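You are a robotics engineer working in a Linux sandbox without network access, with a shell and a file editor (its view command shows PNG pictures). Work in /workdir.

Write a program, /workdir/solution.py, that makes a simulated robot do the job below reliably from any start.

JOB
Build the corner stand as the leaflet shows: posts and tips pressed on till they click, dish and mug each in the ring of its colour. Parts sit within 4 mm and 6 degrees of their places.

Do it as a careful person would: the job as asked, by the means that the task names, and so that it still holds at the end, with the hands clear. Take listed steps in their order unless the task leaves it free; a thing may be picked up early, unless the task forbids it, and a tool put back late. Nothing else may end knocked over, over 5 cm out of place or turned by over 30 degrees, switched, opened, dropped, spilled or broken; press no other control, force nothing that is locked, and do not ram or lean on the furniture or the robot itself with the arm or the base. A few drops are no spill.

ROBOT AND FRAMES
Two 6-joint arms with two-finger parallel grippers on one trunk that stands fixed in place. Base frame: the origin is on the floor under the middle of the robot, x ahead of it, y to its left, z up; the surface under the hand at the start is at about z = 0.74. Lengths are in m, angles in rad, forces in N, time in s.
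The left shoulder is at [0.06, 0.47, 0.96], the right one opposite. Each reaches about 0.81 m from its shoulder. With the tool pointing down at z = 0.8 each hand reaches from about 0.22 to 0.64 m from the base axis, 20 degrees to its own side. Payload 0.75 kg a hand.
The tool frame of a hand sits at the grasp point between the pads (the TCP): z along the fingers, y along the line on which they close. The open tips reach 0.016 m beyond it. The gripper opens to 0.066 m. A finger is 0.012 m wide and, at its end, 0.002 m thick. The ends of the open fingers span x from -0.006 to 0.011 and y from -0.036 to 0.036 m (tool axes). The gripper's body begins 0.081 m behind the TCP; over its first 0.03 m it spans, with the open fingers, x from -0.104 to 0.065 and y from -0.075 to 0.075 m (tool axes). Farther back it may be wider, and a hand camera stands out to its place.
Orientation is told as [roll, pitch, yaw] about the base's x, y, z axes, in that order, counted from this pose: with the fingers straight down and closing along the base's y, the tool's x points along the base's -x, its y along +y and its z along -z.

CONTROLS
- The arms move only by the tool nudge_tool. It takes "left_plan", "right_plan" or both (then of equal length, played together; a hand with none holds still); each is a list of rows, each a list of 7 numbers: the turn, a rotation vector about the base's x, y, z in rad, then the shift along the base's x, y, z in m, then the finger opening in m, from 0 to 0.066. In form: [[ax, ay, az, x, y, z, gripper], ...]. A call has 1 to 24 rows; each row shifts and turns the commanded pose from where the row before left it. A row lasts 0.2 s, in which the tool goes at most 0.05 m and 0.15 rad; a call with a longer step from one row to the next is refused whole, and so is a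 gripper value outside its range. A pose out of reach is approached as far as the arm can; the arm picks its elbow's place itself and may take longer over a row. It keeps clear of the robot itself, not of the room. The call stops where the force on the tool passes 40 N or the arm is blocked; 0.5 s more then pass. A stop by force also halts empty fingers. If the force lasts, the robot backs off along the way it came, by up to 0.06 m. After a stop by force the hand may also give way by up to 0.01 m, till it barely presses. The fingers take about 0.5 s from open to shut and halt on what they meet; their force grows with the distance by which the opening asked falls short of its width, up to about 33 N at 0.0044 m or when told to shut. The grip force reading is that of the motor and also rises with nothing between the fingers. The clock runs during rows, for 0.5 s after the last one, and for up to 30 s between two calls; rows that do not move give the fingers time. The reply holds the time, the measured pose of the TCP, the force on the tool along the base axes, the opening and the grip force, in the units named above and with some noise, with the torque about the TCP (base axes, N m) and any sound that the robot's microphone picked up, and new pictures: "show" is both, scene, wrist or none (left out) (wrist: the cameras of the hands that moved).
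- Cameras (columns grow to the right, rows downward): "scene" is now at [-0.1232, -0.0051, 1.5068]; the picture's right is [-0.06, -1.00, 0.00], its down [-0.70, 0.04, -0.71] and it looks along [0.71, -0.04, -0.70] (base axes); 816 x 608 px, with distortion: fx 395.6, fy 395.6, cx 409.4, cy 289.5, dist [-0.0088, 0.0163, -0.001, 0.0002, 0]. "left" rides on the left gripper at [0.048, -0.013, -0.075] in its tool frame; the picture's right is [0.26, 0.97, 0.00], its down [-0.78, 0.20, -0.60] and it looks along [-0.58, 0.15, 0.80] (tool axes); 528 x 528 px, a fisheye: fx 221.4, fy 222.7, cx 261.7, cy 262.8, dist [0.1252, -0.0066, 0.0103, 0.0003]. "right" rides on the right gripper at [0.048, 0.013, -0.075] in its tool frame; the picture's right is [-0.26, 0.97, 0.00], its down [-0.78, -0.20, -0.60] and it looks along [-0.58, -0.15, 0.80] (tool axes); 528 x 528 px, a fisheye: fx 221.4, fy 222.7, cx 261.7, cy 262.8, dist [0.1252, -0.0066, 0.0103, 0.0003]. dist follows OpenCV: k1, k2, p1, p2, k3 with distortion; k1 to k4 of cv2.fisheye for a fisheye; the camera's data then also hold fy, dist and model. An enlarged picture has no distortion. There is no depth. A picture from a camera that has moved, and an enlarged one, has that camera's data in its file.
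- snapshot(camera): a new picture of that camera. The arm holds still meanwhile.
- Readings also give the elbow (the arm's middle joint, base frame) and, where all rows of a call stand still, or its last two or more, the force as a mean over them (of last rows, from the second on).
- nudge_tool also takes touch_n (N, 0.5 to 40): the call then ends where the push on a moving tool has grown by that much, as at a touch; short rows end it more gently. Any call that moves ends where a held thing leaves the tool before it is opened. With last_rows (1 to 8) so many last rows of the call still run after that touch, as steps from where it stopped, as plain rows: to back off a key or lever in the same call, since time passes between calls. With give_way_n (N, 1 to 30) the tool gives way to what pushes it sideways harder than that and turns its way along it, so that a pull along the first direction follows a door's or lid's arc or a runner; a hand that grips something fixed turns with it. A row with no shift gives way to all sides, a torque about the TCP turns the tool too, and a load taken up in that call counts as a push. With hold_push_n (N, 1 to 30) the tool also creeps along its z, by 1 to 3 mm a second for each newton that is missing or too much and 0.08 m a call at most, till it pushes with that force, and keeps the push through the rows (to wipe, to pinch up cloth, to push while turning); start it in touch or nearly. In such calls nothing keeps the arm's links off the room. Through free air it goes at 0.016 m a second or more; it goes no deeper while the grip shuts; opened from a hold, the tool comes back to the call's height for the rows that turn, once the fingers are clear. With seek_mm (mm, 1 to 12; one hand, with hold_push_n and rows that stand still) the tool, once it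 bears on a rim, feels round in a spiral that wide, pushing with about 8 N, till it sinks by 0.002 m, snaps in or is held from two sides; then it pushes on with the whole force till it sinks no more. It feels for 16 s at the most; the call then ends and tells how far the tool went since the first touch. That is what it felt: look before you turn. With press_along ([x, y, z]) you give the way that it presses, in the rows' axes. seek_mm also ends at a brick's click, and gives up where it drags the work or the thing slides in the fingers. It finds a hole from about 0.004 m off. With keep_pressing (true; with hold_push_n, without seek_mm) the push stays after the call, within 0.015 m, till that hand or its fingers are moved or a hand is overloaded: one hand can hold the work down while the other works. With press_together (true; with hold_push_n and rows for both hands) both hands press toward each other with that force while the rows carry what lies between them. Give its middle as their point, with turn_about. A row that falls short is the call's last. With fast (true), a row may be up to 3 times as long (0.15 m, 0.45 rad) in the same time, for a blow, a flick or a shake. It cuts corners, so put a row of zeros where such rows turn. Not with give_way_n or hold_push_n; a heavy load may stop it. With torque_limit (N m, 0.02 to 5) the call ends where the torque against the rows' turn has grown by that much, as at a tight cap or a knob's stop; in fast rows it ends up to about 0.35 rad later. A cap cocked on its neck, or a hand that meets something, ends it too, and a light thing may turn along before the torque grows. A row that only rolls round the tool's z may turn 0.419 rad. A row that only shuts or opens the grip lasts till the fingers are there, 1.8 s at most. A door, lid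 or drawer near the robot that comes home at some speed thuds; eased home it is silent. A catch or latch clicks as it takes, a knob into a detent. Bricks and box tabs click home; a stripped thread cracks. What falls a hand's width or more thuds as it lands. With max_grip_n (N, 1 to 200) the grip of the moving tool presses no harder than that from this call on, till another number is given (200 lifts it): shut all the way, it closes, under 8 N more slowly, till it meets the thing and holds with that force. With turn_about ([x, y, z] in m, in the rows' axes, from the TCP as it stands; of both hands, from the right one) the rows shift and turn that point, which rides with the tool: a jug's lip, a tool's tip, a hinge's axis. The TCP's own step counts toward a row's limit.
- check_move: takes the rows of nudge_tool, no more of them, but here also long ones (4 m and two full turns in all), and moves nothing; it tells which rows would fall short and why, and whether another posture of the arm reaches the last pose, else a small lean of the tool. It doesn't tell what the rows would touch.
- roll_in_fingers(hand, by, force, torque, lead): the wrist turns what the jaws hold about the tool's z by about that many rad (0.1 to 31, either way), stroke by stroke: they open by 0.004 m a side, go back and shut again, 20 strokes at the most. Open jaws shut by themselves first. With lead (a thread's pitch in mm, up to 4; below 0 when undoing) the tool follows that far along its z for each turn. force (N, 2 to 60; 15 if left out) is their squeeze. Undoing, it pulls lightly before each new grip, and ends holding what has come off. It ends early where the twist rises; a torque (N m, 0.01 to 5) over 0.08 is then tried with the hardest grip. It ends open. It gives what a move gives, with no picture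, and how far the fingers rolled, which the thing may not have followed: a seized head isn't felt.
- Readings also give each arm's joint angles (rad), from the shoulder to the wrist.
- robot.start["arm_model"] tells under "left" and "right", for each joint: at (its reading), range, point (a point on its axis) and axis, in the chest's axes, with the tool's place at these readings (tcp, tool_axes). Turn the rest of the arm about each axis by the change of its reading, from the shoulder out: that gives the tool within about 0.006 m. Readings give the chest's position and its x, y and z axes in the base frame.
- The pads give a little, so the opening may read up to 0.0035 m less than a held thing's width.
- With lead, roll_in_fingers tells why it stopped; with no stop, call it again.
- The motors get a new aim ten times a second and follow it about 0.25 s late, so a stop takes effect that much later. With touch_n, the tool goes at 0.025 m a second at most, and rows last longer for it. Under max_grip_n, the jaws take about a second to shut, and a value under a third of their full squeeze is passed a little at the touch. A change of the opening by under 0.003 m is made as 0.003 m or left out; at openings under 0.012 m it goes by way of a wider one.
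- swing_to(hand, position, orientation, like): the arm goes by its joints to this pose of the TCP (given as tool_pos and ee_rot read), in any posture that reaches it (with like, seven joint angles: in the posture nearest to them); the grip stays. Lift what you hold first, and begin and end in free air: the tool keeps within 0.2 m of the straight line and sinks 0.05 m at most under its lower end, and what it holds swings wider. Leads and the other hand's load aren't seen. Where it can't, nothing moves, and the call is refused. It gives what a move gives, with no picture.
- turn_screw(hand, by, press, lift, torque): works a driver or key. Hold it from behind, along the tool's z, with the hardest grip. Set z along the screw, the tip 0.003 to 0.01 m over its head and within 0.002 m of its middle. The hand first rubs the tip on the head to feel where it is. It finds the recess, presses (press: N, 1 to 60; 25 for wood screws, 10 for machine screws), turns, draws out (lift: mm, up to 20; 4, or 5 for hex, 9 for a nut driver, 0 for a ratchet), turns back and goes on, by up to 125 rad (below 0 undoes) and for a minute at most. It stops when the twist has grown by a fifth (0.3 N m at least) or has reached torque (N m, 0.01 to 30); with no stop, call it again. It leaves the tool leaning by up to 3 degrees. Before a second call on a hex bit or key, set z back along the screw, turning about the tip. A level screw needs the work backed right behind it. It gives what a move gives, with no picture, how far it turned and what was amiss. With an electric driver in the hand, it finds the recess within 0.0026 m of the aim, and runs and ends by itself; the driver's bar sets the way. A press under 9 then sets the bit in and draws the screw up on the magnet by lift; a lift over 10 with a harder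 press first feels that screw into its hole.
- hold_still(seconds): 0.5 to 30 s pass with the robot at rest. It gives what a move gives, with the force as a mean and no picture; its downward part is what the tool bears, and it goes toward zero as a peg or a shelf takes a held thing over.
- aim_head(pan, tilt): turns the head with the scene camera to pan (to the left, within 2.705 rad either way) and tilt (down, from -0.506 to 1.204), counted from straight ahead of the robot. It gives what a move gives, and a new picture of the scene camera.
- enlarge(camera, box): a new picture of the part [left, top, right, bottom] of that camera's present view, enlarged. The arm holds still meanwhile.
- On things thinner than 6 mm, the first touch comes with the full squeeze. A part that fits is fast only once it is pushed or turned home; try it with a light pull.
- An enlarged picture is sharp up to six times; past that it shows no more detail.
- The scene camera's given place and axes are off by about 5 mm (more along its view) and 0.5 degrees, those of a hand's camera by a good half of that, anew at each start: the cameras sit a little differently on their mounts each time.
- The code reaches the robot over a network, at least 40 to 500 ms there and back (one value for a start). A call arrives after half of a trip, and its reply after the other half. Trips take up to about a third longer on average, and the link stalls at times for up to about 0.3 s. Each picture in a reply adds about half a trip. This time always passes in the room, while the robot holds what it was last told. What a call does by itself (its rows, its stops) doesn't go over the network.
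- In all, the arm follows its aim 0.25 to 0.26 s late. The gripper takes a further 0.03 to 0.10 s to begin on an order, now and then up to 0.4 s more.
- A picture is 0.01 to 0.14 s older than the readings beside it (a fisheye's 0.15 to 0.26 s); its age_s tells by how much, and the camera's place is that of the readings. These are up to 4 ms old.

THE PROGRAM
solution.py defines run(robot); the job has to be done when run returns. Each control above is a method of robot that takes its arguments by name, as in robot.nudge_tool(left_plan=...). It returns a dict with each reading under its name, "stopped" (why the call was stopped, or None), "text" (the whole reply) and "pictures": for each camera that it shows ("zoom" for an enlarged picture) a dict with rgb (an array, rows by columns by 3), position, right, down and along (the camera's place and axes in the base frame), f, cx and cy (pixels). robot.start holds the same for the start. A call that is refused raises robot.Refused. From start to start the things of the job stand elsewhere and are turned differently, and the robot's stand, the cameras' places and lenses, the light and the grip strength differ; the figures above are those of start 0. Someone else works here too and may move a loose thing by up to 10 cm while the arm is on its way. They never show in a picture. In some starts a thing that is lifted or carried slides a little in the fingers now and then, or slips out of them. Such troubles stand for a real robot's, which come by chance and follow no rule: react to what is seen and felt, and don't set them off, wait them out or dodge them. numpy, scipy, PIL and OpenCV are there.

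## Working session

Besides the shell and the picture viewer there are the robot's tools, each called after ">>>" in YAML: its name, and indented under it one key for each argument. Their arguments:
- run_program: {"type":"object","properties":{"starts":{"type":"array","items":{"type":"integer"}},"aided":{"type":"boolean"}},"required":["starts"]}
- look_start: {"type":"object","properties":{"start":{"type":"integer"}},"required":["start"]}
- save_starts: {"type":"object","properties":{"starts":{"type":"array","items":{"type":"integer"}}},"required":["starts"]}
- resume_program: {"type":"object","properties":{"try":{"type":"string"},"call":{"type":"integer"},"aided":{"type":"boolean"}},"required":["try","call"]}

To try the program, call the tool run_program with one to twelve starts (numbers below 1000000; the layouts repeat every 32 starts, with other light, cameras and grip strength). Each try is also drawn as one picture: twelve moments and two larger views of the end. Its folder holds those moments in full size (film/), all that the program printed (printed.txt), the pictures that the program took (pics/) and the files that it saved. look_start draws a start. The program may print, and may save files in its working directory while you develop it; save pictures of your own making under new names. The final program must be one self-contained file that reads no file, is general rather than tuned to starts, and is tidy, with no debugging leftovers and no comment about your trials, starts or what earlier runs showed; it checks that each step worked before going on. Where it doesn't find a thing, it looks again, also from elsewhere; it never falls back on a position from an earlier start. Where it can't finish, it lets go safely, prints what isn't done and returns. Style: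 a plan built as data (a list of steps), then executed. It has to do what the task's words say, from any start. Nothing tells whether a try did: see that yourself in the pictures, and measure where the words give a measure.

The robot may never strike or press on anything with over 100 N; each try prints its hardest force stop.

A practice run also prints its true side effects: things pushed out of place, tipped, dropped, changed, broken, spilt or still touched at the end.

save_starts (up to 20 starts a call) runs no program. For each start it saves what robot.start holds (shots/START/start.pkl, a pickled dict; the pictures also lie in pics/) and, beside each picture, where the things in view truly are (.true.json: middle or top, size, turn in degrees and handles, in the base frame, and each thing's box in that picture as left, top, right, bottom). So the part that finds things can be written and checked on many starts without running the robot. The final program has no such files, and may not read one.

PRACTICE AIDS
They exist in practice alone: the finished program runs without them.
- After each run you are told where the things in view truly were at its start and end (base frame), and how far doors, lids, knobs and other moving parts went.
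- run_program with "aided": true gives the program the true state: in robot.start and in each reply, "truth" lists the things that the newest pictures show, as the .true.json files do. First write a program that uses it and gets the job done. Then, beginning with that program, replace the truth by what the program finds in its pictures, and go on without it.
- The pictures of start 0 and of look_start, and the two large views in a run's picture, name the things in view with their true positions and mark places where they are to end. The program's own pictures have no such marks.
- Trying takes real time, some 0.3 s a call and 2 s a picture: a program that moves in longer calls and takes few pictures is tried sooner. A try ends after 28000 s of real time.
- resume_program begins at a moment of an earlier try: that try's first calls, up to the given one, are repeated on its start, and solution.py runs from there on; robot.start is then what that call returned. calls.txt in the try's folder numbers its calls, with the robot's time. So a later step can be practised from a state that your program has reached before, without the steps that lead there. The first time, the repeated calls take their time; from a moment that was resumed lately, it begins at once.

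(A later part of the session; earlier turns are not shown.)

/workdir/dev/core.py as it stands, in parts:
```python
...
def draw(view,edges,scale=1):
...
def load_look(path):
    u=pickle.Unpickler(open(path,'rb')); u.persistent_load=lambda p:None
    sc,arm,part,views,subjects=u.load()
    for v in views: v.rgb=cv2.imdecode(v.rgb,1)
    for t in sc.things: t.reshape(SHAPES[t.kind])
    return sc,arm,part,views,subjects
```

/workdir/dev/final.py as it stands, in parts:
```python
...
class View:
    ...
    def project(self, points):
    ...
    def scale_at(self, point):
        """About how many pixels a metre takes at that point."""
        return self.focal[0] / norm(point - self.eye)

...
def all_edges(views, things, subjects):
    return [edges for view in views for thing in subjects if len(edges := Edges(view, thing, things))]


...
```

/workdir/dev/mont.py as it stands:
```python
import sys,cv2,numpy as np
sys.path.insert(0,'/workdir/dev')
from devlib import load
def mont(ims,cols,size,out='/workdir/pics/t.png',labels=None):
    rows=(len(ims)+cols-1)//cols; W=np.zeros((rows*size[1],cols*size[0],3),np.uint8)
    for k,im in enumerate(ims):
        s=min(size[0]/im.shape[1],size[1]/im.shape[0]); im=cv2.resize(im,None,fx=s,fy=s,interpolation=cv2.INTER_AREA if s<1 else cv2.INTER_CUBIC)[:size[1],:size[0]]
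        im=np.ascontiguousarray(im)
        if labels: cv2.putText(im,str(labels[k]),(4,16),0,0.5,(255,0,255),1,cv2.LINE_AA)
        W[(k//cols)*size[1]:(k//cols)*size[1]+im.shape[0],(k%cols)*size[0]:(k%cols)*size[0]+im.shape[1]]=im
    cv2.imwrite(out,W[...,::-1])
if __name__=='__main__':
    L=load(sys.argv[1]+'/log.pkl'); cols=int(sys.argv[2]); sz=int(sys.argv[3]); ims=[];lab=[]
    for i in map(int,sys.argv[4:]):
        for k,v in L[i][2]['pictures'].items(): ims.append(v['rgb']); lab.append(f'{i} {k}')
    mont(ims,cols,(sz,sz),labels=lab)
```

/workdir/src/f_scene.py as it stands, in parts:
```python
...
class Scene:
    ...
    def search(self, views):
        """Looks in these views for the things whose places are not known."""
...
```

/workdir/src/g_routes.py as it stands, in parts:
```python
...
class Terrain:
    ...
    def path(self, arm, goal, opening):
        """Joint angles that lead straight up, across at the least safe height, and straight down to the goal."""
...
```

>>> run_program:
  starts: [20,30,31,24,26,28,29,0]
  aided: true

```text
start 20: the program ran to its end; ended at 2380 s after 1399 calls; force stops 0; side effects: none; picture: runs/035_start20/film.png
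truly, at the start (base frame, m): marble stand base middle [0.504, 0.155, 0.756], turned -109.0 degrees; soap shelf middle [0.406, 0.367, 0.759], turned -90.0 degrees; mug shelf middle [0.576, 0.367, 0.758], turned -90.0 degrees; round soap dish middle [0.614, -0.064, 0.757], turned -4.0 degrees; tooth mug middle [0.707, -0.168, 0.777], turned -72.0 degrees; bamboo post middle [0.519, -0.073, 0.792], turned -90.0 degrees; bamboo post middle [0.519, -0.128, 0.792], turned -90.0 degrees; bamboo post middle [0.518, -0.183, 0.792], turned -90.0 degrees; bamboo post middle [0.454, -0.073, 0.792], turned -90.0 degrees; bamboo post middle [0.454, -0.128, 0.792], turned -90.0 degrees; bamboo post middle [0.453, -0.183, 0.792], turned -90.0 degrees; post tip middle [0.443, 0.002, 0.751], turned 86.0 degrees; post tip middle [0.355, -0.045, 0.756], turned 168.0 degrees; post tip middle [0.363, -0.168, 0.756], turned 153.0 degrees; black post tray middle [0.484, -0.128, 0.747], turned -90.0 degrees; black shelf tray middle [0.491, 0.367, 0.745], turned -90.0 degrees
truly, at the end (base frame, m): marble stand base middle [0.504, 0.155, 0.756], turned -108.0 degrees; soap shelf middle [0.504, 0.155, 0.86], turned -108.0 degrees; mug shelf middle [0.52, 0.133, 0.924], turned -53.0 degrees; round soap dish middle [0.511, 0.157, 0.871], turned 59.0 degrees; tooth mug middle [0.707, -0.168, 0.777], turned -72.0 degrees; bamboo post middle [0.54, 0.088, 0.807], turned -32.0 degrees; bamboo post middle [0.575, 0.191, 0.909], turned -26.0 degrees; bamboo post middle [0.471, 0.224, 0.909], turned -65.0 degrees; bamboo post middle [0.574, 0.191, 0.807], turned -21.0 degrees; bamboo post middle [0.471, 0.225, 0.807], turned 40.0 degrees; bamboo post middle [0.541, 0.087, 0.909], turned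 24.0 degrees; post tip middle [0.597, 0.127, 0.941], turned 126.0 degrees; post tip middle [0.538, 0.203, 0.889], turned -166.0 degrees; post tip middle [0.463, 0.368, 0.756], turned 51.0 degrees; black shelf tray middle [0.491, 0.367, 0.745], turned -90.0 degrees
Trouble: the left camera does not show the mug shelf where expected
Trouble: no loose dish is to be seen
Trouble: no loose dish is to be seen
Trouble: no loose dish is to be seen
Trouble: no loose dish is to be seen
Trouble: no loose dish is to be seen
Trouble: no loose dish is to be seen
Trouble: no loose dish is to be seen
Trouble: no loose dish is to be seen
Trouble: no loose dish is to be seen
Trouble: no loose dish is to be seen
Trouble: no loose dish is to be seen
Not done: dish on the soap shelf, tip on the mug shelf, mug on the mug shelf

start 30: the program ran to its end; ended at 2461 s after 1423 calls; force stops 1, the hardest at 41 N; side effects: none; picture: runs/035_start30/film.png
truly, at the start (base frame, m): marble stand base middle [0.483, 0.147, 0.756], turned -96.0 degrees; soap shelf middle [0.398, 0.355, 0.759], turned -94.0 degrees; mug shelf middle [0.568, 0.344, 0.758], turned -94.0 degrees; round soap dish middle [0.593, -0.084, 0.757], turned -173.0 degrees; tooth mug middle [0.613, -0.153, 0.782], turned -90.0 degrees; bamboo post middle [0.53, -0.055, 0.792], turned -90.0 degrees; bamboo post middle [0.53, -0.11, 0.792], turned -90.0 degrees; bamboo post middle [0.53, -0.165, 0.792], turned -90.0 degrees; bamboo post middle [0.465, -0.055, 0.792], turned -90.0 degrees; bamboo post middle [0.465, -0.11, 0.792], turned -90.0 degrees; bamboo post middle [0.465, -0.165, 0.792], turned -90.0 degrees; post tip middle [0.357, -0.062, 0.756], turned 95.0 degrees; post tip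 middle [0.545, 0.009, 0.751], turned -166.0 degrees; post tip middle [0.485, 0.016, 0.749], turned 170.0 degrees; black post tray middle [0.495, -0.11, 0.747], turned -90.0 degrees; black shelf tray middle [0.483, 0.35, 0.745], turned -94.0 degrees
truly, at the end (base frame, m): marble stand base middle [0.483, 0.147, 0.756], turned -96.0 degrees; soap shelf middle [0.483, 0.147, 0.86], turned -96.0 degrees; mug shelf middle [0.484, 0.147, 0.96], turned -96.0 degrees; round soap dish middle [0.491, 0.152, 0.871], turned 140.0 degrees; tooth mug middle [0.348, 0.035, 0.777], turned -54.0 degrees; bamboo post middle [0.533, 0.088, 0.807], turned -119.0 degrees; bamboo post middle [0.436, 0.208, 0.909], turned -114.0 degrees; bamboo post middle [0.436, 0.208, 0.807], turned -171.0 degrees; bamboo post middle [0.534, 0.088, 0.909], turned 16.0 degrees; post tip middle [0.356, -0.063, 0.756], turned 95.0 degrees; post tip middle [0.545, 0.197, 0.975], turned -160.0 degrees; post tip middle [0.534, 0.088, 0.975], turned -155.0 degrees; black shelf tray middle [0.483, 0.35, 0.745], turned -94.0 degrees
Trouble: the tip did not click
Trouble: the left arm stopped: stopped in row 3 (left hand): the force on the tool passed its limit at 41 N (the readings are from after the stop); the commanded pose is now the measured one
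Trouble: the tip did not click
Trouble: the tip did not click
Trouble: the right camera does not show the tip where expected
Trouble: the tip did not click
Trouble: the tip did not click
Trouble: the right camera does not show the tip where expected
Trouble: the tip did not click
Trouble: the tip did not click
Trouble: the right camera does not show the tip where expected
Trouble: the tip did not click
Trouble: the tip did not click
Trouble: the tip did not click
Not done: tip on the mug shelf, tip on the mug shelf, mug on the mug shelf

start 31: the program ran to its end; ended at 1277 s after 728 calls; force stops 0; side effects: none; picture: runs/035_start31/film.png
truly, at the start (base frame, m): marble stand base middle [0.423, 0.069, 0.756], turned -113.0 degrees; soap shelf middle [0.348, 0.308, 0.759], turned -89.0 degrees; mug shelf middle [0.518, 0.312, 0.758], turned -89.0 degrees; round soap dish middle [0.675, -0.224, 0.752], turned 143.0 degrees; tooth mug middle [0.563, -0.203, 0.782], turned -90.0 degrees; bamboo post middle [0.48, -0.105, 0.792], turned -90.0 degrees; bamboo post middle [0.48, -0.16, 0.792], turned -90.0 degrees; bamboo post middle [0.48, -0.215, 0.792], turned -90.0 degrees; bamboo post middle [0.415, -0.105, 0.792], turned -90.0 degrees; bamboo post middle [0.415, -0.16, 0.792], turned -90.0 degrees; bamboo post middle [0.415, -0.215, 0.792], turned -90.0 degrees; post tip middle [0.443, -0.036, 0.749], turned -177.0 degrees; post tip middle [0.299, -0.132, 0.756], turned 149.0 degrees; post tip middle [0.372, -0.118, 0.756], turned 139.0 degrees; black post tray middle [0.445, -0.16, 0.747], turned -90.0 degrees; black shelf tray middle [0.433, 0.31, 0.745], turned -89.0 degrees
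truly, at the end (base frame, m): marble stand base middle [0.423, 0.069, 0.756], turned -113.0 degrees; soap shelf middle [0.423, 0.069, 0.86], turned -113.0 degrees; mug shelf middle [0.423, 0.069, 0.96], turned -113.0 degrees; round soap dish middle [0.431, 0.072, 0.871], turned -174.0 degrees; tooth mug middle [0.43, 0.073, 0.999], turned -138.0 degrees; bamboo post middle [0.397, 0.141, 0.807], turned -143.0 degrees; bamboo post middle [0.453, -0.002, 0.807], turned -66.0 degrees; bamboo post middle [0.497, 0.098, 0.807], turned -150.0 degrees; bamboo post middle [0.454, -0.002, 0.909], turned -129.0 degrees; bamboo post middle [0.397, 0.141, 0.909], turned 164.0 degrees; post tip middle [0.396, 0.142, 0.975], turned -170.0 degrees; post tip middle [0.453, -0.001, 0.975], turned -96.0 degrees; black shelf tray middle [0.433, 0.31, 0.745], turned -89.0 degrees
Trouble: the left camera does not show the tip where expected
The stand is built.

start 24: the program ran to its end; ended at 1166 s after 688 calls; force stops 0; side effects: none; picture: runs/035_start24/film.png
truly, at the start (base frame, m): marble stand base middle [0.486, 0.098, 0.756], turned -78.0 degrees; soap shelf middle [0.396, 0.35, 0.759], turned -91.0 degrees; mug shelf middle [0.566, 0.345, 0.758], turned -91.0 degrees; round soap dish middle [0.608, -0.071, 0.757], turned -93.0 degrees; tooth mug middle [0.618, -0.146, 0.782], turned -84.0 degrees; bamboo post middle [0.526, -0.055, 0.792], turned -93.0 degrees; bamboo post middle [0.523, -0.11, 0.792], turned -93.0 degrees; bamboo post middle [0.52, -0.165, 0.792], turned -93.0 degrees; bamboo post middle [0.461, -0.051, 0.792], turned -93.0 degrees; bamboo post middle [0.458, -0.106, 0.792], turned -93.0 degrees; bamboo post middle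 [0.455, -0.161, 0.792], turned -93.0 degrees; post tip middle [0.339, -0.027, 0.756], turned -11.0 degrees; post tip middle [0.332, -0.087, 0.756], turned 142.0 degrees; post tip middle [0.42, -0.123, 0.756], turned -131.0 degrees; black shelf tray middle [0.481, 0.348, 0.745], turned -91.0 degrees; black post tray middle [0.488, -0.108, 0.747], turned -93.0 degrees
truly, at the end (base frame, m): marble stand base middle [0.485, 0.099, 0.756], turned -77.0 degrees; soap shelf middle [0.484, 0.099, 0.86], turned -77.0 degrees; mug shelf middle [0.485, 0.098, 0.96], turned -77.0 degrees; round soap dish middle [0.49, 0.107, 0.871], turned -38.0 degrees; tooth mug middle [0.489, 0.106, 0.999], turned -9.0 degrees; bamboo post middle [0.551, 0.06, 0.807], turned -54.0 degrees; bamboo post middle [0.42, 0.141, 0.807], turned -127.0 degrees; bamboo post middle [0.42, 0.141, 0.909], turned 6.0 degrees; bamboo post middle [0.551, 0.06, 0.909], turned 4.0 degrees; post tip middle [0.552, 0.06, 0.975], turned -71.0 degrees; post tip middle [0.527, 0.166, 0.975], turned -137.0 degrees; post tip middle [0.421, 0.141, 0.975], turned -130.0 degrees; black shelf tray middle [0.481, 0.348, 0.745], turned -91.0 degrees
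Trouble: the left arm stopped: left hand out of reach, approached as far as the arm can
The stand is built.

start 26: the program ran to its end; ended at 2152 s after 1283 calls; force stops 0; side effects: cc shelf on the floor; cc tip on the floor; cc tip on the floor; picture: runs/035_start26/film.png
truly, at the start (base frame, m): marble stand base middle [0.495, 0.076, 0.756], turned -104.0 degrees; soap shelf middle [0.407, 0.318, 0.759], turned -91.0 degrees; mug shelf middle [0.577, 0.313, 0.758], turned -91.0 degrees; round soap dish middle [0.598, -0.169, 0.757], turned -170.0 degrees; tooth mug middle [0.735, -0.181, 0.777], turned 27.0 degrees; bamboo post middle [0.53, -0.105, 0.792], turned -90.0 degrees; bamboo post middle [0.53, -0.16, 0.792], turned -90.0 degrees; bamboo post middle [0.53, -0.215, 0.792], turned -90.0 degrees; bamboo post middle [0.465, -0.105, 0.792], turned -90.0 degrees; bamboo post middle [0.465, -0.16, 0.792], turned -90.0 degrees; bamboo post middle [0.465, -0.215, 0.792], turned -90.0 degrees; post tip middle [0.386, -0.085, 0.756], turned 0.0 degrees; post tip middle [0.58, -0.043, 0.751], turned 164.0 degrees; post tip middle [0.421, -0.179, 0.756], turned 105.0 degrees; black post tray middle [0.495, -0.16, 0.747], turned -90.0 degrees; black shelf tray middle [0.492, 0.315, 0.745], turned -91.0 degrees
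truly, at the end (base frame, m): marble stand base middle [0.495, 0.076, 0.756], turned -104.0 degrees; soap shelf middle [0.482, 0.164, 0.81], turned -98.0 degrees; round soap dish middle [0.429, 0.311, 0.757], turned -177.0 degrees; tooth mug middle [0.735, -0.181, 0.777], turned 27.0 degrees; bamboo post middle [0.437, 0.227, 0.761], turned -176.0 degrees; bamboo post middle [0.536, 0.011, 0.807], turned -127.0 degrees; bamboo post middle [0.457, 0.143, 0.807], turned -144.0 degrees; bamboo post middle [0.563, 0.116, 0.807], turned -33.0 degrees; bamboo post middle [0.545, 0.213, 0.761], turned -9.0 degrees; bamboo post middle [0.543, 0.199, 0.869], turned 0.0 degrees; post tip middle [0.362, -0.105, 0.756], turned 12.0 degrees; black shelf tray middle [0.492, 0.315, 0.745], turned -92.0 degrees
Trouble: the left arm stopped: stopped in row 6 (left hand): the held thing left the tool; the commanded pose is now the measured one
Trouble: the left camera does not show the mug shelf where expected
Trouble: no arm can take a dish to its seat
Trouble: no arm can take a dish to its seat
Trouble: no loose dish is to be seen
Trouble: no loose dish is to be seen
Trouble: no loose dish is to be seen
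Trouble: no loose dish is to be seen
Trouble: no loose dish is to be seen
Trouble: no loose dish is to be seen
Trouble: no loose dish is to be seen
Trouble: no loose dish is to be seen
Trouble: no loose dish is to be seen
Trouble: no loose dish is to be seen
Not done: dish on the soap shelf, tip on the mug shelf, mug on the mug shelf

start 28: the program ran to its end; ended at 1034 s after 645 calls; force stops 0; side effects: none; picture: runs/035_start28/film.png
truly, at the start (base frame, m): marble stand base middle [0.439, 0.068, 0.756], turned -75.0 degrees; soap shelf middle [0.367, 0.303, 0.759], turned -92.0 degrees; mug shelf middle [0.537, 0.298, 0.758], turned -92.0 degrees; round soap dish middle [0.71, -0.241, 0.752], turned 164.0 degrees; tooth mug middle [0.537, -0.208, 0.782], turned 131.0 degrees; bamboo post middle [0.48, -0.105, 0.792], turned -90.0 degrees; bamboo post middle [0.48, -0.16, 0.792], turned -90.0 degrees; bamboo post middle [0.48, -0.215, 0.792], turned -90.0 degrees; bamboo post middle [0.415, -0.105, 0.792], turned -90.0 degrees; bamboo post middle [0.415, -0.16, 0.792], turned -90.0 degrees; bamboo post middle [0.415, -0.215, 0.792], turned -90.0 degrees; post tip middle [0.382, -0.056, 0.751], turned -34.0 degrees; post tip middle [0.311, -0.225, 0.756], turned -107.0 degrees; post tip middle [0.307, -0.111, 0.756], turned -116.0 degrees; black post tray middle [0.445, -0.16, 0.747], turned -90.0 degrees; black shelf tray middle [0.452, 0.301, 0.745], turned -92.0 degrees
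truly, at the end (base frame, m): marble stand base middle [0.439, 0.068, 0.756], turned -73.0 degrees; soap shelf middle [0.438, 0.068, 0.86], turned -74.0 degrees; mug shelf middle [0.439, 0.068, 0.96], turned -73.0 degrees; round soap dish middle [0.443, 0.077, 0.871], turned 170.0 degrees; tooth mug middle [0.442, 0.076, 0.999], turned 87.0 degrees; bamboo post middle [0.372, 0.106, 0.807], turned -13.0 degrees; bamboo post middle [0.372, 0.107, 0.909], turned -179.0 degrees; bamboo post middle [0.507, 0.033, 0.909], turned 173.0 degrees; post tip middle [0.372, 0.107, 0.975], turned -75.0 degrees; post tip middle [0.507, 0.033, 0.975], turned -174.0 degrees; post tip middle [0.476, 0.138, 0.975], turned -115.0 degrees; black shelf tray middle [0.452, 0.301, 0.745], turned -92.0 degrees
The stand is built.

start 29: the program ran to its end; ended at 1892 s after 806 calls; force stops 0; side effects: cc tip on the floor; picture: runs/035_start29/film.png
truly, at the start (base frame, m): marble stand base middle [0.421, 0.097, 0.756], turned -80.0 degrees; soap shelf middle [0.347, 0.309, 0.759], turned -94.0 degrees; mug shelf middle [0.517, 0.297, 0.758], turned -94.0 degrees; round soap dish middle [0.563, -0.117, 0.757], turned -90.0 degrees; tooth mug middle [0.552, -0.191, 0.782], turned -112.0 degrees; bamboo post middle [0.48, -0.105, 0.792], turned -90.0 degrees; bamboo post middle [0.48, -0.16, 0.792], turned -90.0 degrees; bamboo post middle [0.48, -0.215, 0.792], turned -90.0 degrees; bamboo post middle [0.415, -0.105, 0.792], turned -90.0 degrees; bamboo post middle [0.415, -0.16, 0.792], turned -90.0 degrees; bamboo post middle [0.415, -0.215, 0.792], turned -90.0 degrees; post tip middle [0.377, -0.202, 0.756], turned -129.0 degrees; post tip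 middle [0.287, -0.055, 0.751], turned 94.0 degrees; post tip middle [0.483, -0.041, 0.751], turned 25.0 degrees; black post tray middle [0.445, -0.16, 0.747], turned -90.0 degrees; black shelf tray middle [0.432, 0.303, 0.745], turned -94.0 degrees
truly, at the end (base frame, m): marble stand base middle [0.421, 0.097, 0.756], turned -80.0 degrees; soap shelf middle [0.42, 0.097, 0.86], turned -80.0 degrees; mug shelf middle [0.517, 0.297, 0.758], turned -94.0 degrees; round soap dish middle [0.424, 0.104, 0.871], turned -13.0 degrees; tooth mug middle [0.556, -0.192, 0.782], turned -113.0 degrees; bamboo post middle [0.442, 0.302, 0.754], turned 12.0 degrees; bamboo post middle [0.485, 0.055, 0.807], turned -133.0 degrees; bamboo post middle [0.358, 0.143, 0.807], turned -123.0 degrees; bamboo post middle [0.465, 0.161, 0.909], turned 22.0 degrees; bamboo post middle [0.484, 0.054, 0.909], turned 59.0 degrees; post tip middle [0.436, -0.121, 0.754], turned -160.0 degrees; post tip middle [0.483, -0.041, 0.751], turned 25.0 degrees; black shelf tray middle [0.432, 0.303, 0.745], turned -94.0 degrees
Trouble: the left camera does not show the things near it where expected
Trouble: no arm can take a post to its seat
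Trouble: the right camera does not show the post where expected
Trouble: no arm can take a post to its seat
Trouble: the right camera does not show the post where expected
Trouble: the left arm stopped: stopped in row 7 (left hand): the held thing left the tool; the commanded pose is now the measured one
Trouble: the tip is another way round
Trouble: no arm can take a post to its seat
Trouble: no arm can take a post to its seat
Trouble: the right camera does not show the post where expected
Trouble: the left camera does not show the post where expected
Trouble: no arm can take a post to its seat
Trouble: no arm can take a post to its seat
Trouble: no arm can take a post to its seat
Not done: post on the soap shelf, mug shelf on the soap shelf, tip on the mug shelf, tip on the mug shelf, tip on the mug shelf, mug on the mug shelf

start 0: the program ran to its end; ended at 1034 s after 699 calls; force stops 0; side effects: none; picture: runs/035_start0/film.png
truly, at the start (base frame, m): marble stand base middle [0.444, -0.011, 0.756], turned -78.0 degrees; soap shelf middle [0.342, 0.22, 0.759], turned -90.0 degrees; mug shelf middle [0.512, 0.22, 0.758], turned -90.0 degrees; round soap dish middle [0.545, -0.211, 0.757], turned -87.0 degrees; tooth mug middle [0.668, -0.289, 0.777], turned -143.0 degrees; bamboo post middle [0.462, -0.203, 0.792], turned -87.0 degrees; bamboo post middle [0.465, -0.258, 0.792], turned -87.0 degrees; bamboo post middle [0.467, -0.313, 0.792], turned -87.0 degrees; bamboo post middle [0.397, -0.206, 0.792], turned -87.0 degrees; bamboo post middle [0.4, -0.261, 0.792], turned -87.0 degrees; bamboo post middle [0.403, -0.316, 0.792], turned -87.0 degrees; post tip middle [0.283, -0.27, 0.756], turned -163.0 degrees; post tip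 middle [0.359, -0.204, 0.756], turned 147.0 degrees; post tip middle [0.364, -0.324, 0.756], turned 146.0 degrees; black shelf tray middle [0.427, 0.22, 0.745], turned -90.0 degrees; black post tray middle [0.43, -0.26, 0.747], turned -87.0 degrees
truly, at the end (base frame, m): marble stand base middle [0.444, -0.012, 0.756], turned -78.0 degrees; soap shelf middle [0.444, -0.012, 0.86], turned -78.0 degrees; mug shelf middle [0.445, -0.012, 0.96], turned -78.0 degrees; round soap dish middle [0.45, -0.004, 0.871], turned -90.0 degrees; tooth mug middle [0.45, -0.007, 0.999], turned -129.0 degrees; bamboo post middle [0.487, 0.055, 0.807], turned 39.0 degrees; bamboo post middle [0.381, 0.032, 0.807], turned -20.0 degrees; bamboo post middle [0.487, 0.055, 0.909], turned 64.0 degrees; bamboo post middle [0.51, -0.052, 0.909], turned 29.0 degrees; bamboo post middle [0.381, 0.032, 0.909], turned -121.0 degrees; post tip middle [0.381, 0.031, 0.975], turned 79.0 degrees; post tip middle [0.488, 0.054, 0.975], turned 23.0 degrees; post tip middle [0.511, -0.052, 0.975], turned 35.0 degrees; black post tray middle [0.429, -0.26, 0.747], turned -87.0 degrees
The stand is built.
```

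```bash
cd /workdir; bash dev/brief.sh 035_start20 | cut -c1-220 | head -30;  bash dev/brief.sh 035_start26 | cut -c1-220 | head -24
```

```text
== /workdir/runs/035_start20
36 t299 #4 post l c0.9 l0.60 | seat | d(0.5,1.8) | snap@8.0  minq 0.80/0.77 n6
78 t386 #10 post l c2.2 l0.80 | seat | d(0.3,1.3) | d(0.2,1.1) | PUSH l1.18 | snap@16.0 | d(0.4,1.)  minq 0.73/0.70 n9
141 t512 #19 post l c2.3 l0.80 | seat | d(0.5,1.3) | snap@10.5  minq 0.74/0.73 n6
183 t595 #25 soap shelf l c0.2 l0.00 | seat | d(0.7,0.9) | d(0.8,1.1)  minq 0.74/0.93 n7
219 t669 #32 dish r c6.8 l0.60 | stop  minq 0.72/0.71 n4
249 t737 #36 dish l c0.3 l0.15 | seat | d(1.7,1.5) | d(1.6,0.5)  minq 0.62/0.77 n7
292 t824 #43 post l c4.8 l1.00 | seat | d(0.3,1.) | snap@13.0  minq 0.74/0.78 n6
329 t905 #49 post r c3.3 l0.90 | seat | d(0.2,1.1) | snap@18.0  minq 0.76/0.71 n6
377 t1017 #55 post r c5.4 l0.30 | stop  minq 0.72/0.76 n4
401 t1068 #59 post l c0.2 l0.30 | seat | d(0.8,2.3) | snap@10.5  minq 0.76/0.67 n6
448 t1166 #65 mug shelf l c0.2 l0.20 | seat | d(1.2,1.4) | d(0.6,-0.7)  minq 0.86/0.88 n7
489 t1247 #72 tip l c1.5 l0.60 | seat | d(0.9,3.7) | d(0.9,3.7) | PUSH l1.18 | snap@12.0 | d(0.5,-0.3)  minq 0.63/0.53 n8
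550 t1406 #80 tip l c3.2 l0.50 | seat | d(0.1,5.9) | d(1.1,3.3) | PUSH l1.18 | snap@16.0 | d(0.5,-1.9) | d(0.7,-2.2) | d(1.0,-2.4)  minq 0.66/0.47 n11
644 t1635 #91 tip l c3.0 l0.80 | seat | d(4.8,3.4) | d(0.6,21.7) | **685 #98 PRINT Trouble: the left camera does not show the mug shelf where expected  minq 0.50/0.62 n7
stop | **764 #108 PRINT Trouble: no loose dish is to be seen  minq 0.37/0.84 n10
**826 #116 PRINT Trouble: no loose dish is to be seen  minq 0.36/1.00 n8
**888 #124 PRINT Trouble: no loose dish is to be seen  minq 0.36/1.00 n8
**950 #132 PRINT Trouble: no loose dish is to be seen  minq 0.37/1.00 n8
**1012 #140 PRINT Trouble: no loose dish is to be seen  minq 0.36/1.00 n8
**1074 #148 PRINT Trouble: no loose dish is to be seen  minq 0.38/1.00 n8
**1136 #156 PRINT Trouble: no loose dish is to be seen  minq 0.37/1.00 n8
**1198 #164 PRINT Trouble: no loose dish is to be seen  minq 0.37/1.00 n8
**1260 #172 PRINT Trouble: no loose dish is to be seen  minq 0.38/1.00 n8
**1322 #180 PRINT Trouble: no loose dish is to be seen  minq 0.37/1.00 n8
**1384 #188 PRINT Trouble: no loose dish is to be seen  minq 0.38/1.00 n8
**1399 #188 PRINT Not done: dish on the soap shelf, tip on the mug shelf, mug on the mug shelf
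**1399 #188 end
== /workdir/runs/035_start26
37 t301 #4 post l c2.0 l0.70 | seat | d(0.6,1.) | snap@15.5  minq 0.78/0.76 n6
79 t389 #10 post r c1.2 l0.60 | seat | d(1.0,0.6) | snap@13.0  minq 0.81/0.73 n6
121 t477 #16 post r c3.0 l0.80 | seat | d(1.3,0.9) | snap@8.0  minq 0.75/0.71 n6
160 t556 #22 soap shelf l c0.4 l0.00 | seat | d(0.3,4.4) | d(0.4,1.3)  minq 0.81/0.85 n7
203 t641 #29 dish r c1.7 l0.75 | seat | d(1.2,1.9) | d(1.4,0.6)  minq 0.77/0.58 n7
245 t728 #36 post l c4.7 l1.00 | seat | d(1.2,0.4) | snap@18.0  minq 0.76/0.73 n6
287 t820 #42 post r c1.1 l0.70 | seat | d(0.2,0.7) | snap@10.5  minq 0.80/0.70 n6
327 t912 #48 post r c2.8 l0.90 | seat | d(0.7,3.1) | snap@13.0  minq 0.77/0.70 n6
368 t1001 #54 mug shelf l c0.3 l0.30 | seat | **386 #56 STOPPED stopped in row 6 (left hand): the held thing left the tool; the commanded pose is now the measured one  minq 0.92/0.95 n2
**386 #56 PRINT Trouble: the left arm stopped: stopped in row 6 (left hand): the held thing left the tool; the commanded pose is now the measured one
395 t1059 #56 mug shelf l c0.4 l0.20 | seat | d(1.0,3.6) | d(0.5,-0.4)  minq 0.84/0.75 n7
430 t1137 #63 tip l c1.4 l0.60 | seat | d(1.4,3.9) | d(1.4,3.9) | PUSH l1.18 | snap@16.0 | d(0.4,-0.3)  minq 0.72/0.48 n8
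487 t1279 #71 tip r c2.7 l0.90 | seat | snap@8.0 | PUSH r1.18 | d(1.4,0.3)  minq 0.65/0.46 n7
546 t1442 #78 tip r c8.8 l0.80 | stop  minq 0.42/0.74 n4
576 t1512 #82 tip l c1.6 l0.60 | seat | d(5.2,0.6) | d(0.9,23.) | **619 #89 PRINT Trouble: the left camera does not show the mug shelf where expected  minq 0.54/0.49 n7
thud, thud, thud, thud | stop | **641 #91 PRINT Trouble: no arm can take a dish to its seat  minq 0.58/0.79 n2
**650 #91 PRINT Trouble: no arm can take a dish to its seat
**710 #99 PRINT Trouble: no loose dish is to be seen  minq 0.42/1.00 n8
**772 #107 PRINT Trouble: no loose dish is to be seen  minq 0.42/1.00 n8
**834 #115 PRINT Trouble: no loose dish is to be seen  minq 0.42/1.00 n8
**896 #123 PRINT Trouble: no loose dish is to be seen  minq 0.45/1.00 n8
**958 #131 PRINT Trouble: no loose dish is to be seen  minq 0.39/1.00 n8
**1020 #139 PRINT Trouble: no loose dish is to be seen  minq 0.40/1.00 n8
```

```bash
cd /workdir; bash dev/brief.sh 035_start30 | cut -c1-260 | sed -n 12,32p;  bash dev/brief.sh 035_start29 | cut -c1-220 | head -34
```

```text
383 t1124 #56 post l c0.5 l0.60 | seat | d(0.1,2.) | snap@15.5  minq 0.80/0.75 n6
426 t1228 #62 post r c3.0 l1.00 | seat | d(0.8,1.) | snap@10.5  minq 0.79/0.80 n6
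471 t1349 #68 post r c6.0 l0.50 | stop  minq 0.68/0.62 n4
497 t1414 #72 post l c0.5 l0.40 | seat | d(0.2,2.1) | snap@10.5  minq 0.80/0.69 n6
537 t1514 #78 mug shelf l c0.2 l0.20 | seat | d(0.7,2.2) | d(0.2,1.5)  minq 0.90/0.83 n7
571 t1595 #85 tip l c1.3 l0.50 | seat | d(0.5,4.9) | d(0.5,4.9) | PUSH l1.18 | snap@12.0 | d(0.3,-0.2)  minq 0.74/0.58 n8
629 t1731 #93 tip l c2.9 l0.80 | seat | d(1.8,1.) | d(1.8,1.) | snap@0 | PUSH l1.18 | **724 #103 PRINT Trouble: the tip did not click  minq 0.72/0.49 n10
PUSH l1.18 | **750 #104 STOPPED stopped in row 3 (left hand): the force on the tool passed its limit at 41 N (the readings are from after the stop); the commanded pose is now the measured one  minq 0.67/0.54 n1
**750 #104 PRINT Trouble: the left arm stopped: stopped in row 3 (left hand): the force on the tool passed its limit at 41 N (the readings are from after the stop); the commanded pose is now the measured one
PUSH r1.18 | **818 #108 PRINT Trouble: the tip did not click  minq 0.73/0.45 n4
PUSH r1.18 | **886 #112 PRINT Trouble: the tip did not click  minq 0.77/0.64 n4
PUSH r1.11 | **901 #113 PRINT Trouble: the right camera does not show the tip where expected  minq 0.78/0.00 n1
PUSH r1.11 | **968 #117 PRINT Trouble: the tip did not click  minq 0.78/0.55 n4
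PUSH r1.18 | **1037 #121 PRINT Trouble: the tip did not click  minq 0.77/0.66 n4
PUSH r1.11 | **1052 #122 PRINT Trouble: the right camera does not show the tip where expected  minq 0.78/0.00 n1
PUSH r1.18 | **1121 #126 PRINT Trouble: the tip did not click  minq 0.77/0.65 n4
PUSH l1.04 | **1187 #130 PRINT Trouble: the tip did not click  minq 0.67/0.30 n4
PUSH r1.18 | **1202 #131 PRINT Trouble: the right camera does not show the tip where expected  minq 0.75/0.00 n1
PUSH l1.11 | **1269 #135 PRINT Trouble: the tip did not click  minq 0.67/0.33 n4
PUSH r1.18 | **1338 #139 PRINT Trouble: the tip did not click  minq 0.72/0.37 n4
PUSH r1.18 | **1407 #143 PRINT Trouble: the tip did not click  minq 0.73/0.62 n4
== /workdir/runs/035_start29
37 t305 #4 post l c2.7 l0.80 | seat | d(0.7,1.9) | d(9.5,-6.1) | seat | d(0.3,1.9) | d(1.1,1.) | PUSH l1.18 | **122 #17 PRINT Trouble: the left camera does not show the things near it where expected  minq 0.58/0.04 n13
132 t541 #17 post l c1.1 l0.60 | seat | d(0.2,1.9) | snap@3.0  minq 0.86/0.71 n6
169 t635 #23 post r c1.7 l0.60 | seat | d(0.2,1.2) | snap@18.0  minq 0.76/0.79 n6
213 t727 #29 post r c1.4 l0.70 | seat | d(0.7,1.4) | snap@15.5  minq 0.80/0.73 n6
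254 t809 #35 soap shelf l c0.3 l0.10 | seat | d(0.7,2.1) | d(0.5,0.3)  minq 0.88/0.88 n7
291 t895 #42 dish r c1.1 l0.70 | seat | d(1.8,1.2) | d(1.3,0.2)  minq 0.78/0.65 n7
333 t990 #49 post l c2.5 l0.80 | seat | d(0.5,1.2) | snap@13.0  minq 0.85/0.86 n6
377 t1095 #55 post r c1.2 l0.80 | seat | d(0.4,1.) | snap@18.0 | **460 #65 PRINT Trouble: no arm can take a post to its seat  minq 0.72/0.76 n10
469 t1541 #65 post r c4.7 l0.56 | **474 #66 PRINT Trouble: the right camera does not show the post where expected  minq 0.76/0.11 n1
**483 #66 PRINT Trouble: no arm can take a post to its seat
490 t1679 #66 post r c12.3 l0.03 | **499 #68 PRINT Trouble: the right camera does not show the post where expected  minq 0.59/0.14 n2
508 t1792 #68 tip(aside) l c6.0 l0.10 | stop | thud, thud, thud | **522 #70 STOPPED stopped in row 7 (left hand): the held thing left the tool; the commanded pose is now the measured one  minq 0.78/0.82 n2
**522 #70 PRINT Trouble: the left arm stopped: stopped in row 7 (left hand): the held thing left the tool; the commanded pose is now the measured one
541 t1904 #70 tip(aside) r c6.3 l0.10 | stop | **560 #74 PRINT Trouble: the tip is another way round  minq 0.81/0.41 n4
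stop | **593 #76 PRINT Trouble: no arm can take a post to its seat  minq 0.90/0.51 n2
**609 #76 PRINT Trouble: no arm can take a post to its seat
667 t2556 #80 post r c9.6 l0.14 | **671 #81 PRINT Trouble: the right camera does not show the post where expected  minq 0.76/0.06 n1
726 t2960 #85 post l c0.8 l0.40 | **732 #86 PRINT Trouble: the left camera does not show the post where expected  minq 0.72/0.12 n1
**760 #86 PRINT Trouble: no arm can take a post to its seat
**767 #86 PRINT Trouble: no arm can take a post to its seat
**793 #86 PRINT Trouble: no arm can take a post to its seat
**806 #86 PRINT Not done: post on the soap shelf, mug shelf on the soap shelf, tip on the mug shelf, tip on the mug shelf, tip on the mug shelf, mug on the mug shelf
**806 #86 end
```

```bash
cd /workdir; cat dev/tiptruth.py | head -30; awk '$1>=644 && $1<=686' runs/035_start20/dev.log | cut -c1-190; echo;  awk '$1>=576 && $1<=620' runs/035_start26/dev.log | cut -c1-190
```

```text
import sys; sys.path.insert(0,'/workdir/dev')
from core import *
def replies(run):
    with open(f'/workdir/runs/{run}/log.pkl','rb') as f:
        while 1:
            try: yield pickle.load(f)
            except EOFError: return
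def tips_on_shelf(r):
    sh=[t for t in r.get('truth') or [] if t['name']=='mug shelf']
    if not sh or not r.get('pictures'): return None
    c=np.array(sh[0]['centre']); S=flat_pose(c[0],c[1],c[2]-.013,np.radians(sh[0]['yaw']-90))@pose((-.07,-.07,0)); out=[]
    for t in r['truth']:
        if t['name']=='post tip' and t['centre'][2]>0.95:
            c=apply(inv(S),t['centre']); k=min(range(3),key=lambda k:norm(c[:2]-PEGS[k]))
            out.append((k,mm(np.r_[c[:2]-PEGS[k],c[2]-STUD_FOOT-.011]).tolist(),t['tilt']))
    return sorted(out)
if __name__=='__main__':
    a,b=int(sys.argv[2]),int(sys.argv[3]); last=None
    for i,(n,kw,r) in enumerate(replies(sys.argv[1])):
        out=tips_on_shelf(r)
        if a<=i<=b and out and out!=last: print(i,out); last=out; T=r['truth']
    print([t for t in T if t['name'] in('post tip','mug shelf')][:2])
644 1635   look#91 q [0.66 0.47] hand [ 0.1  0.1  0.2 -0.   0.  -0.1]  part [ 1.3 -0.4 -2.4] err [ 6.2 -0.6 -2.5] tilt 0
644 1635   down [ 1.  -0.1 -2.4  0.7  7.1  0.5]
644 1635 ROUTE tip on the x left cost 3.0 lean 0.80 w20 [ 0.361 -0.162  0.745] [-1.18 -0.25  0.68  0.6   0.49 -0.94]
648 1643 ways [0.79 0.79 0.37 0.29 0.28 0.33 0.45 0.46 0.44 0.28 0.28 0.29 0.4  0.49 0.5 ]
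648 1644   look#92 q [0.75 0.78] hand [ 0.2  0.3 -1.   0.  -0.2 -0. ]  part [-0.6  1.7 -0. ] err [ 2.2  0.2 -0. ] tilt 0
651 1647 ways [0.84 0.84 0.23 0.19 0.32 0.4  0.47 0.46 0.32 0.26 0.3  0.23 0.42 0.46 0.41]
651 1648   look#93 q [0.86 0.85] hand [ 0.4 -0.2 -1.3 -0.1 -0.1  0. ]  part [-1.   0.3  0. ] err [ 1.2  0.5 -0. ] tilt 0
656 1653   grasp miss [ 0.1 -0.8  1.1 -0.1 -0.1 -0.1]
658 1656  deliver seat [0.47  0.231 0.964] gap 17.9 [-0.7  -1.3   1.73  0.79  0.66 -1.3 ]
663 1669   look#94 q [0.78 0.72] hand [-0.4  0.5 -0.1 -0.3  0.1 -0.1]  inhand [-0.5  0.   0.2 -0.1 -0.4  0.1] err [3.1 0.1 0.4] tilt 2
667 1680   look#95 q [0.8 0.7] hand [ 0.1 -0.  -0.6  0.  -0.  -0. ]  inhand [-0.   0.   0.1 -0.  -0.1  0. ] err [ 4.1  0.7 -0.1] tilt 0
671 1693   look#96 q [0.81 0.68] hand [ 0.1  0.2 -0.  -0.   0.  -0.1]  inhand [-0.  -0.   0.  -0.   0.1  0. ] err [ 4.   0.7 -0.2] tilt 0
673 1702   hover [ 0.2  0.3 12.2  0.4  0.3 -0. ]
675 1709   press 1.5 [-0.6 -0.  -0.7  0.2  0.1  0.1] F [ 0.  -0.2  2.6]
676 1712   press 3.0 [ 0.   0.  -0.4  0.3  0.   0.2] F [ 1.5 -1.3  5.3]
677 1715   press 5.5 [ 0.5  0.2 -1.4 -0.1  0.1 -0. ] F [ 2.3 -1.1  9.2]
678 1718   press 8.0 [-0.2  0.4 -2.4  0.   0.1  0. ] F [1.5 0.2 9.7]
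681 1725 ways [0.65 0.27 0.34 0.31]
681 1728   look#97 q [0.81 0.65] hand [ 0.2 -0.1 -0.3  0.   0.1 -0. ]  inhand [-2.2  0.5  4.2 -0.3 -0.3 -1. ] err [ 8.5  0.5 -1.6] tilt 0
681 1728   down [ 4.7  0.7  3.4 -0.5 -0.2  0.8]
685 1746   look#98 q [0.5  0.62] hand [ 0.1 -0.1 -1.5  0.   0.   0.2]  inhand [ 0.2  0.  -0.   0.   0.1 -0.1] err [ 9.8  0.5 -2.9] tilt 0
685 1747   down [-0.  -0.6 21.7 -0.3  0.3  0.3]
685 1747 PRINT Trouble: the left camera does not show the mug shelf where expected

576 1512 ROUTE tip on the x left cost 1.6 lean 0.60 w20 [ 0.355 -0.114  0.745] [-1.13 -0.41  0.92  0.39  0.53 -0.64]
582 1531 ways [0.72 0.7  0.36 0.24 0.38 0.35 0.48 0.47 0.44 0.35 0.37 0.37 0.37 0.41 0.43]
582 1532   look#83 q [0.72 0.72] hand [-0.4 -0.7 -1.4 -0.1 -0.2 -0.1]  part [-0.3 -2.2 -0. ] err [-1.  -0.3 -0. ] tilt 0
585 1535 ways [0.8  0.8  0.44 0.19 0.3  0.27 0.48 0.51 0.26 0.26 0.27 0.22 0.46 0.47 0.43]
585 1536   look#84 q [0.69 0.79] hand [ 0.3 -0.3 -0.3  0.  -0.   0.1]  part [-0.4  0.1 -0. ] err [-1.2 -0.1 -0. ] tilt 0
589 1540   grasp miss [-0.1 -0.4 -0.7 -0.2 -0.  -0.4]
591 1544  deliver seat [0.452 0.133 0.964] gap 17.9 [-0.79 -1.14  1.43  0.4   0.8  -0.75]
595 1557   look#85 q [0.82 0.7 ] hand [-0.2  0.7  0.2 -0.1  0.   0.3]  inhand [-1.7  0.4  3.3 -0.2  1.7 -0.6] err [ 4.   0.7 -1.1] tilt 2
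599 1568   look#86 q [0.82 0.82] hand [ 0.2 -0.  -0.5 -0.1 -0.   0.1]  inhand [-0.1  0.   0.   0.  -0.2 -0. ] err [ 3.1  1.1 -0.6] tilt 2
603 1581   look#87 q [0.82 0.74] hand [ 0.3 -0.1 -0.2 -0.1  0.1  0. ]  inhand [-0.  -0.   0.   0.1 -0.1 -0.1] err [ 3.3  1.4 -0.7] tilt 2
607 1597   hover [ 0.   0.2 13.5  0.2  0.  -0.1]
609 1604   press 1.5 [-0.5  0.4 -1.   0.1  0.1  0.1] F [-0.6 -0.1  1.1]
610 1607   press 3.0 [-1.3  0.1 -1.2 -0.2  0.3  0.2] F [0.  1.  3.1]
611 1610   press 5.5 [-0.2  0.9 -2.8  0.3  0.1  0.1] F [0.3 1.3 4.3]
612 1613   press 8.0 [ 0.5  1.  -3.5  0.2  0.   0.2] F [0.4 1.7 8.7]
615 1617 ways [0.67 0.35 0.45 0.41]
615 1619   look#88 q [0.84 0.67] hand [ 0.3 -0.2 -0.2  0.1  0.1 -0. ]  inhand [-1.4  0.4  4.9 -0.7 -2.4 -0. ] err [ 8.1  0.5 -4.5] tilt 9
615 1619   down [ 5.2 -0.6  0.6  0.1 -2.4  0.1]
619 1631 ways [0.56 0.31 0.34 0.49]
619 1633   look#89 q [0.54 0.49] hand [ 0.4  0.2 -1.  -0.1 -0.  -0.2]  inhand [-2.2  0.3  0.6  0.2 -3.3 -0.2] err [11.6  0.1 -5.4] tilt 6
619 1633   down [ 0.8 -0.4 23.  -0.   0.   0.1]
619 1633 PRINT Trouble: the left camera does not show the mug shelf where expected
```

```bash
cd /workdir; cat dev/show.py; python3 dev/tiptruth.py 035_start20 660 690 | cut -c1-200 | head -8;  python3 dev/tiptruth.py 035_start26 590 625 | cut -c1-200| head -8; python3 - <<'E'
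import sys; sys.path.insert(0,'/workdir/dev')
from core import *
rows=[]
for run,ns in (('035_start20',(96,97)),('035_start26',(87,88))):
    row=[]
    for n in ns:
        sc,arm,part,views,subjects=load_look(f'runs/{run}/look{n:03d}.pk')
        E=all_edges(views,sc.bodies,subjects)
        for e in E: e.search(3)
        for v in views:
            c=v.project(part.centre); im=draw(v,E,3); raw=cv2.resize(v.rgb,None,fx=3,fy=3,interpolation=cv2.INTER_CUBIC)
            s=int(v.scale_at(part.centre)*0.03*3); x,y=(c*3).astype(int)
            im=cv2.copyMakeBorder(im,s,s,s,s,0)[y:y+2*s,x:x+2*s]; row.append(cv2.resize(im,(380,380),interpolation=cv2.INTER_AREA))
    rows.append(np.hstack(row))
cv2.imwrite('pics/t.png',np.vstack(rows)[...,::-1])
E
```

```text
import sys,glob,cv2,numpy as np
d=sorted(glob.glob('/workdir/runs/'+sys.argv[1]+'*'))[0]; W=1584; rows=[[]]
sc=float(sys.argv[2])
for i in sys.argv[3:]:
    f=glob.glob(f'{d}/dbg{int(i):03d}_*')[0]; im=cv2.imread(f); im=cv2.resize(im,None,fx=sc,fy=sc,interpolation=cv2.INTER_AREA)
    cv2.putText(im,f.split('/')[-1][3:-4],(4,16),0,0.5,(255,0,255),1,cv2.LINE_AA)
    if sum(r.shape[1] for r in rows[-1])+im.shape[1]>W and rows[-1]: rows.append([])
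    rows[-1].append(im)
rows=[np.hstack(r) for r in rows]; W=max(r.shape[1] for r in rows)
cv2.imwrite('/workdir/pics/t.png',np.vstack([np.pad(r,((0,0),(0,W-r.shape[1]),(0,0))) for r in rows]))
662 [(0, [0.6, 0.1, 0.0], 0), (1, [1.1, -0.9, 0.0], 0), (2, [-2.1, 1.2, 56.0], 2)]
663 [(0, [0.6, 0.1, 0.0], 0), (1, [1.1, -0.9, 0.0], 0), (2, [-1.7, 0.3, 56.0], 2)]
666 [(0, [0.6, 0.1, 0.0], 0), (1, [1.1, -0.9, 0.0], 0), (2, [-1.7, 0.3, 22.0], 0)]
667 [(0, [0.6, 0.1, 0.0], 0), (1, [1.1, -0.9, 0.0], 0), (2, [-0.8, 0.6, 22.0], 0)]
670 [(0, [0.6, 0.1, 0.0], 0), (1, [1.1, -0.9, 0.0], 0), (2, [-0.5, -0.4, 16.0], 0)]
680 [(0, [-0.4, -0.2, 1.0], 0), (1, [-0.2, -0.3, 1.0], 0), (2, [-0.5, -0.4, 5.0], 0)]
681 [(0, [-0.4, -0.2, 1.0], 0), (1, [0.1, -1.2, 1.0], 0), (2, [-0.5, -0.4, 5.0], 0)]
684 [(0, [-0.7, 0.8, -3.0], 5), (1, [-0.5, 0.7, -7.0], 5), (2, [-0.8, 0.6, 11.0], 0)]
594 [(0, [-0.1, -0.2, 0.0], 0), (1, [0.5, -0.3, 0.0], 0), (2, [-3.8, -6.8, 48.0], 2)]
595 [(0, [-0.1, -0.2, 0.0], 0), (1, [0.5, -0.3, 0.0], 0), (2, [-2.8, -6.6, 48.0], 2)]
598 [(0, [-0.1, -0.2, 0.0], 0), (1, [0.5, -0.3, 0.0], 0), (2, [0.6, 0.4, 27.0], 2)]
602 [(0, [-0.1, -0.2, 0.0], 0), (1, [0.5, -0.3, 0.0], 0), (2, [1.3, 1.6, 18.0], 2)]
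614 [(0, [0.7, 1.0, 1.0], 0), (1, [0.5, -0.3, 0.0], 0), (2, [1.5, 0.7, 5.0], 9)]
618 [(0, [-1.3, 0.5, -6.0], 8), (1, [-0.7, 0.4, -8.0], 8), (2, [-0.4, 0.2, 13.0], 6)]
619 [(0, [-1.3, 0.5, -6.0], 8), (1, [-0.5, -0.6, -8.0], 8), (2, [-0.4, 0.2, 14.0], 6)]
624 [(2, [158.5, -199.1, 998.0], 11)]
```

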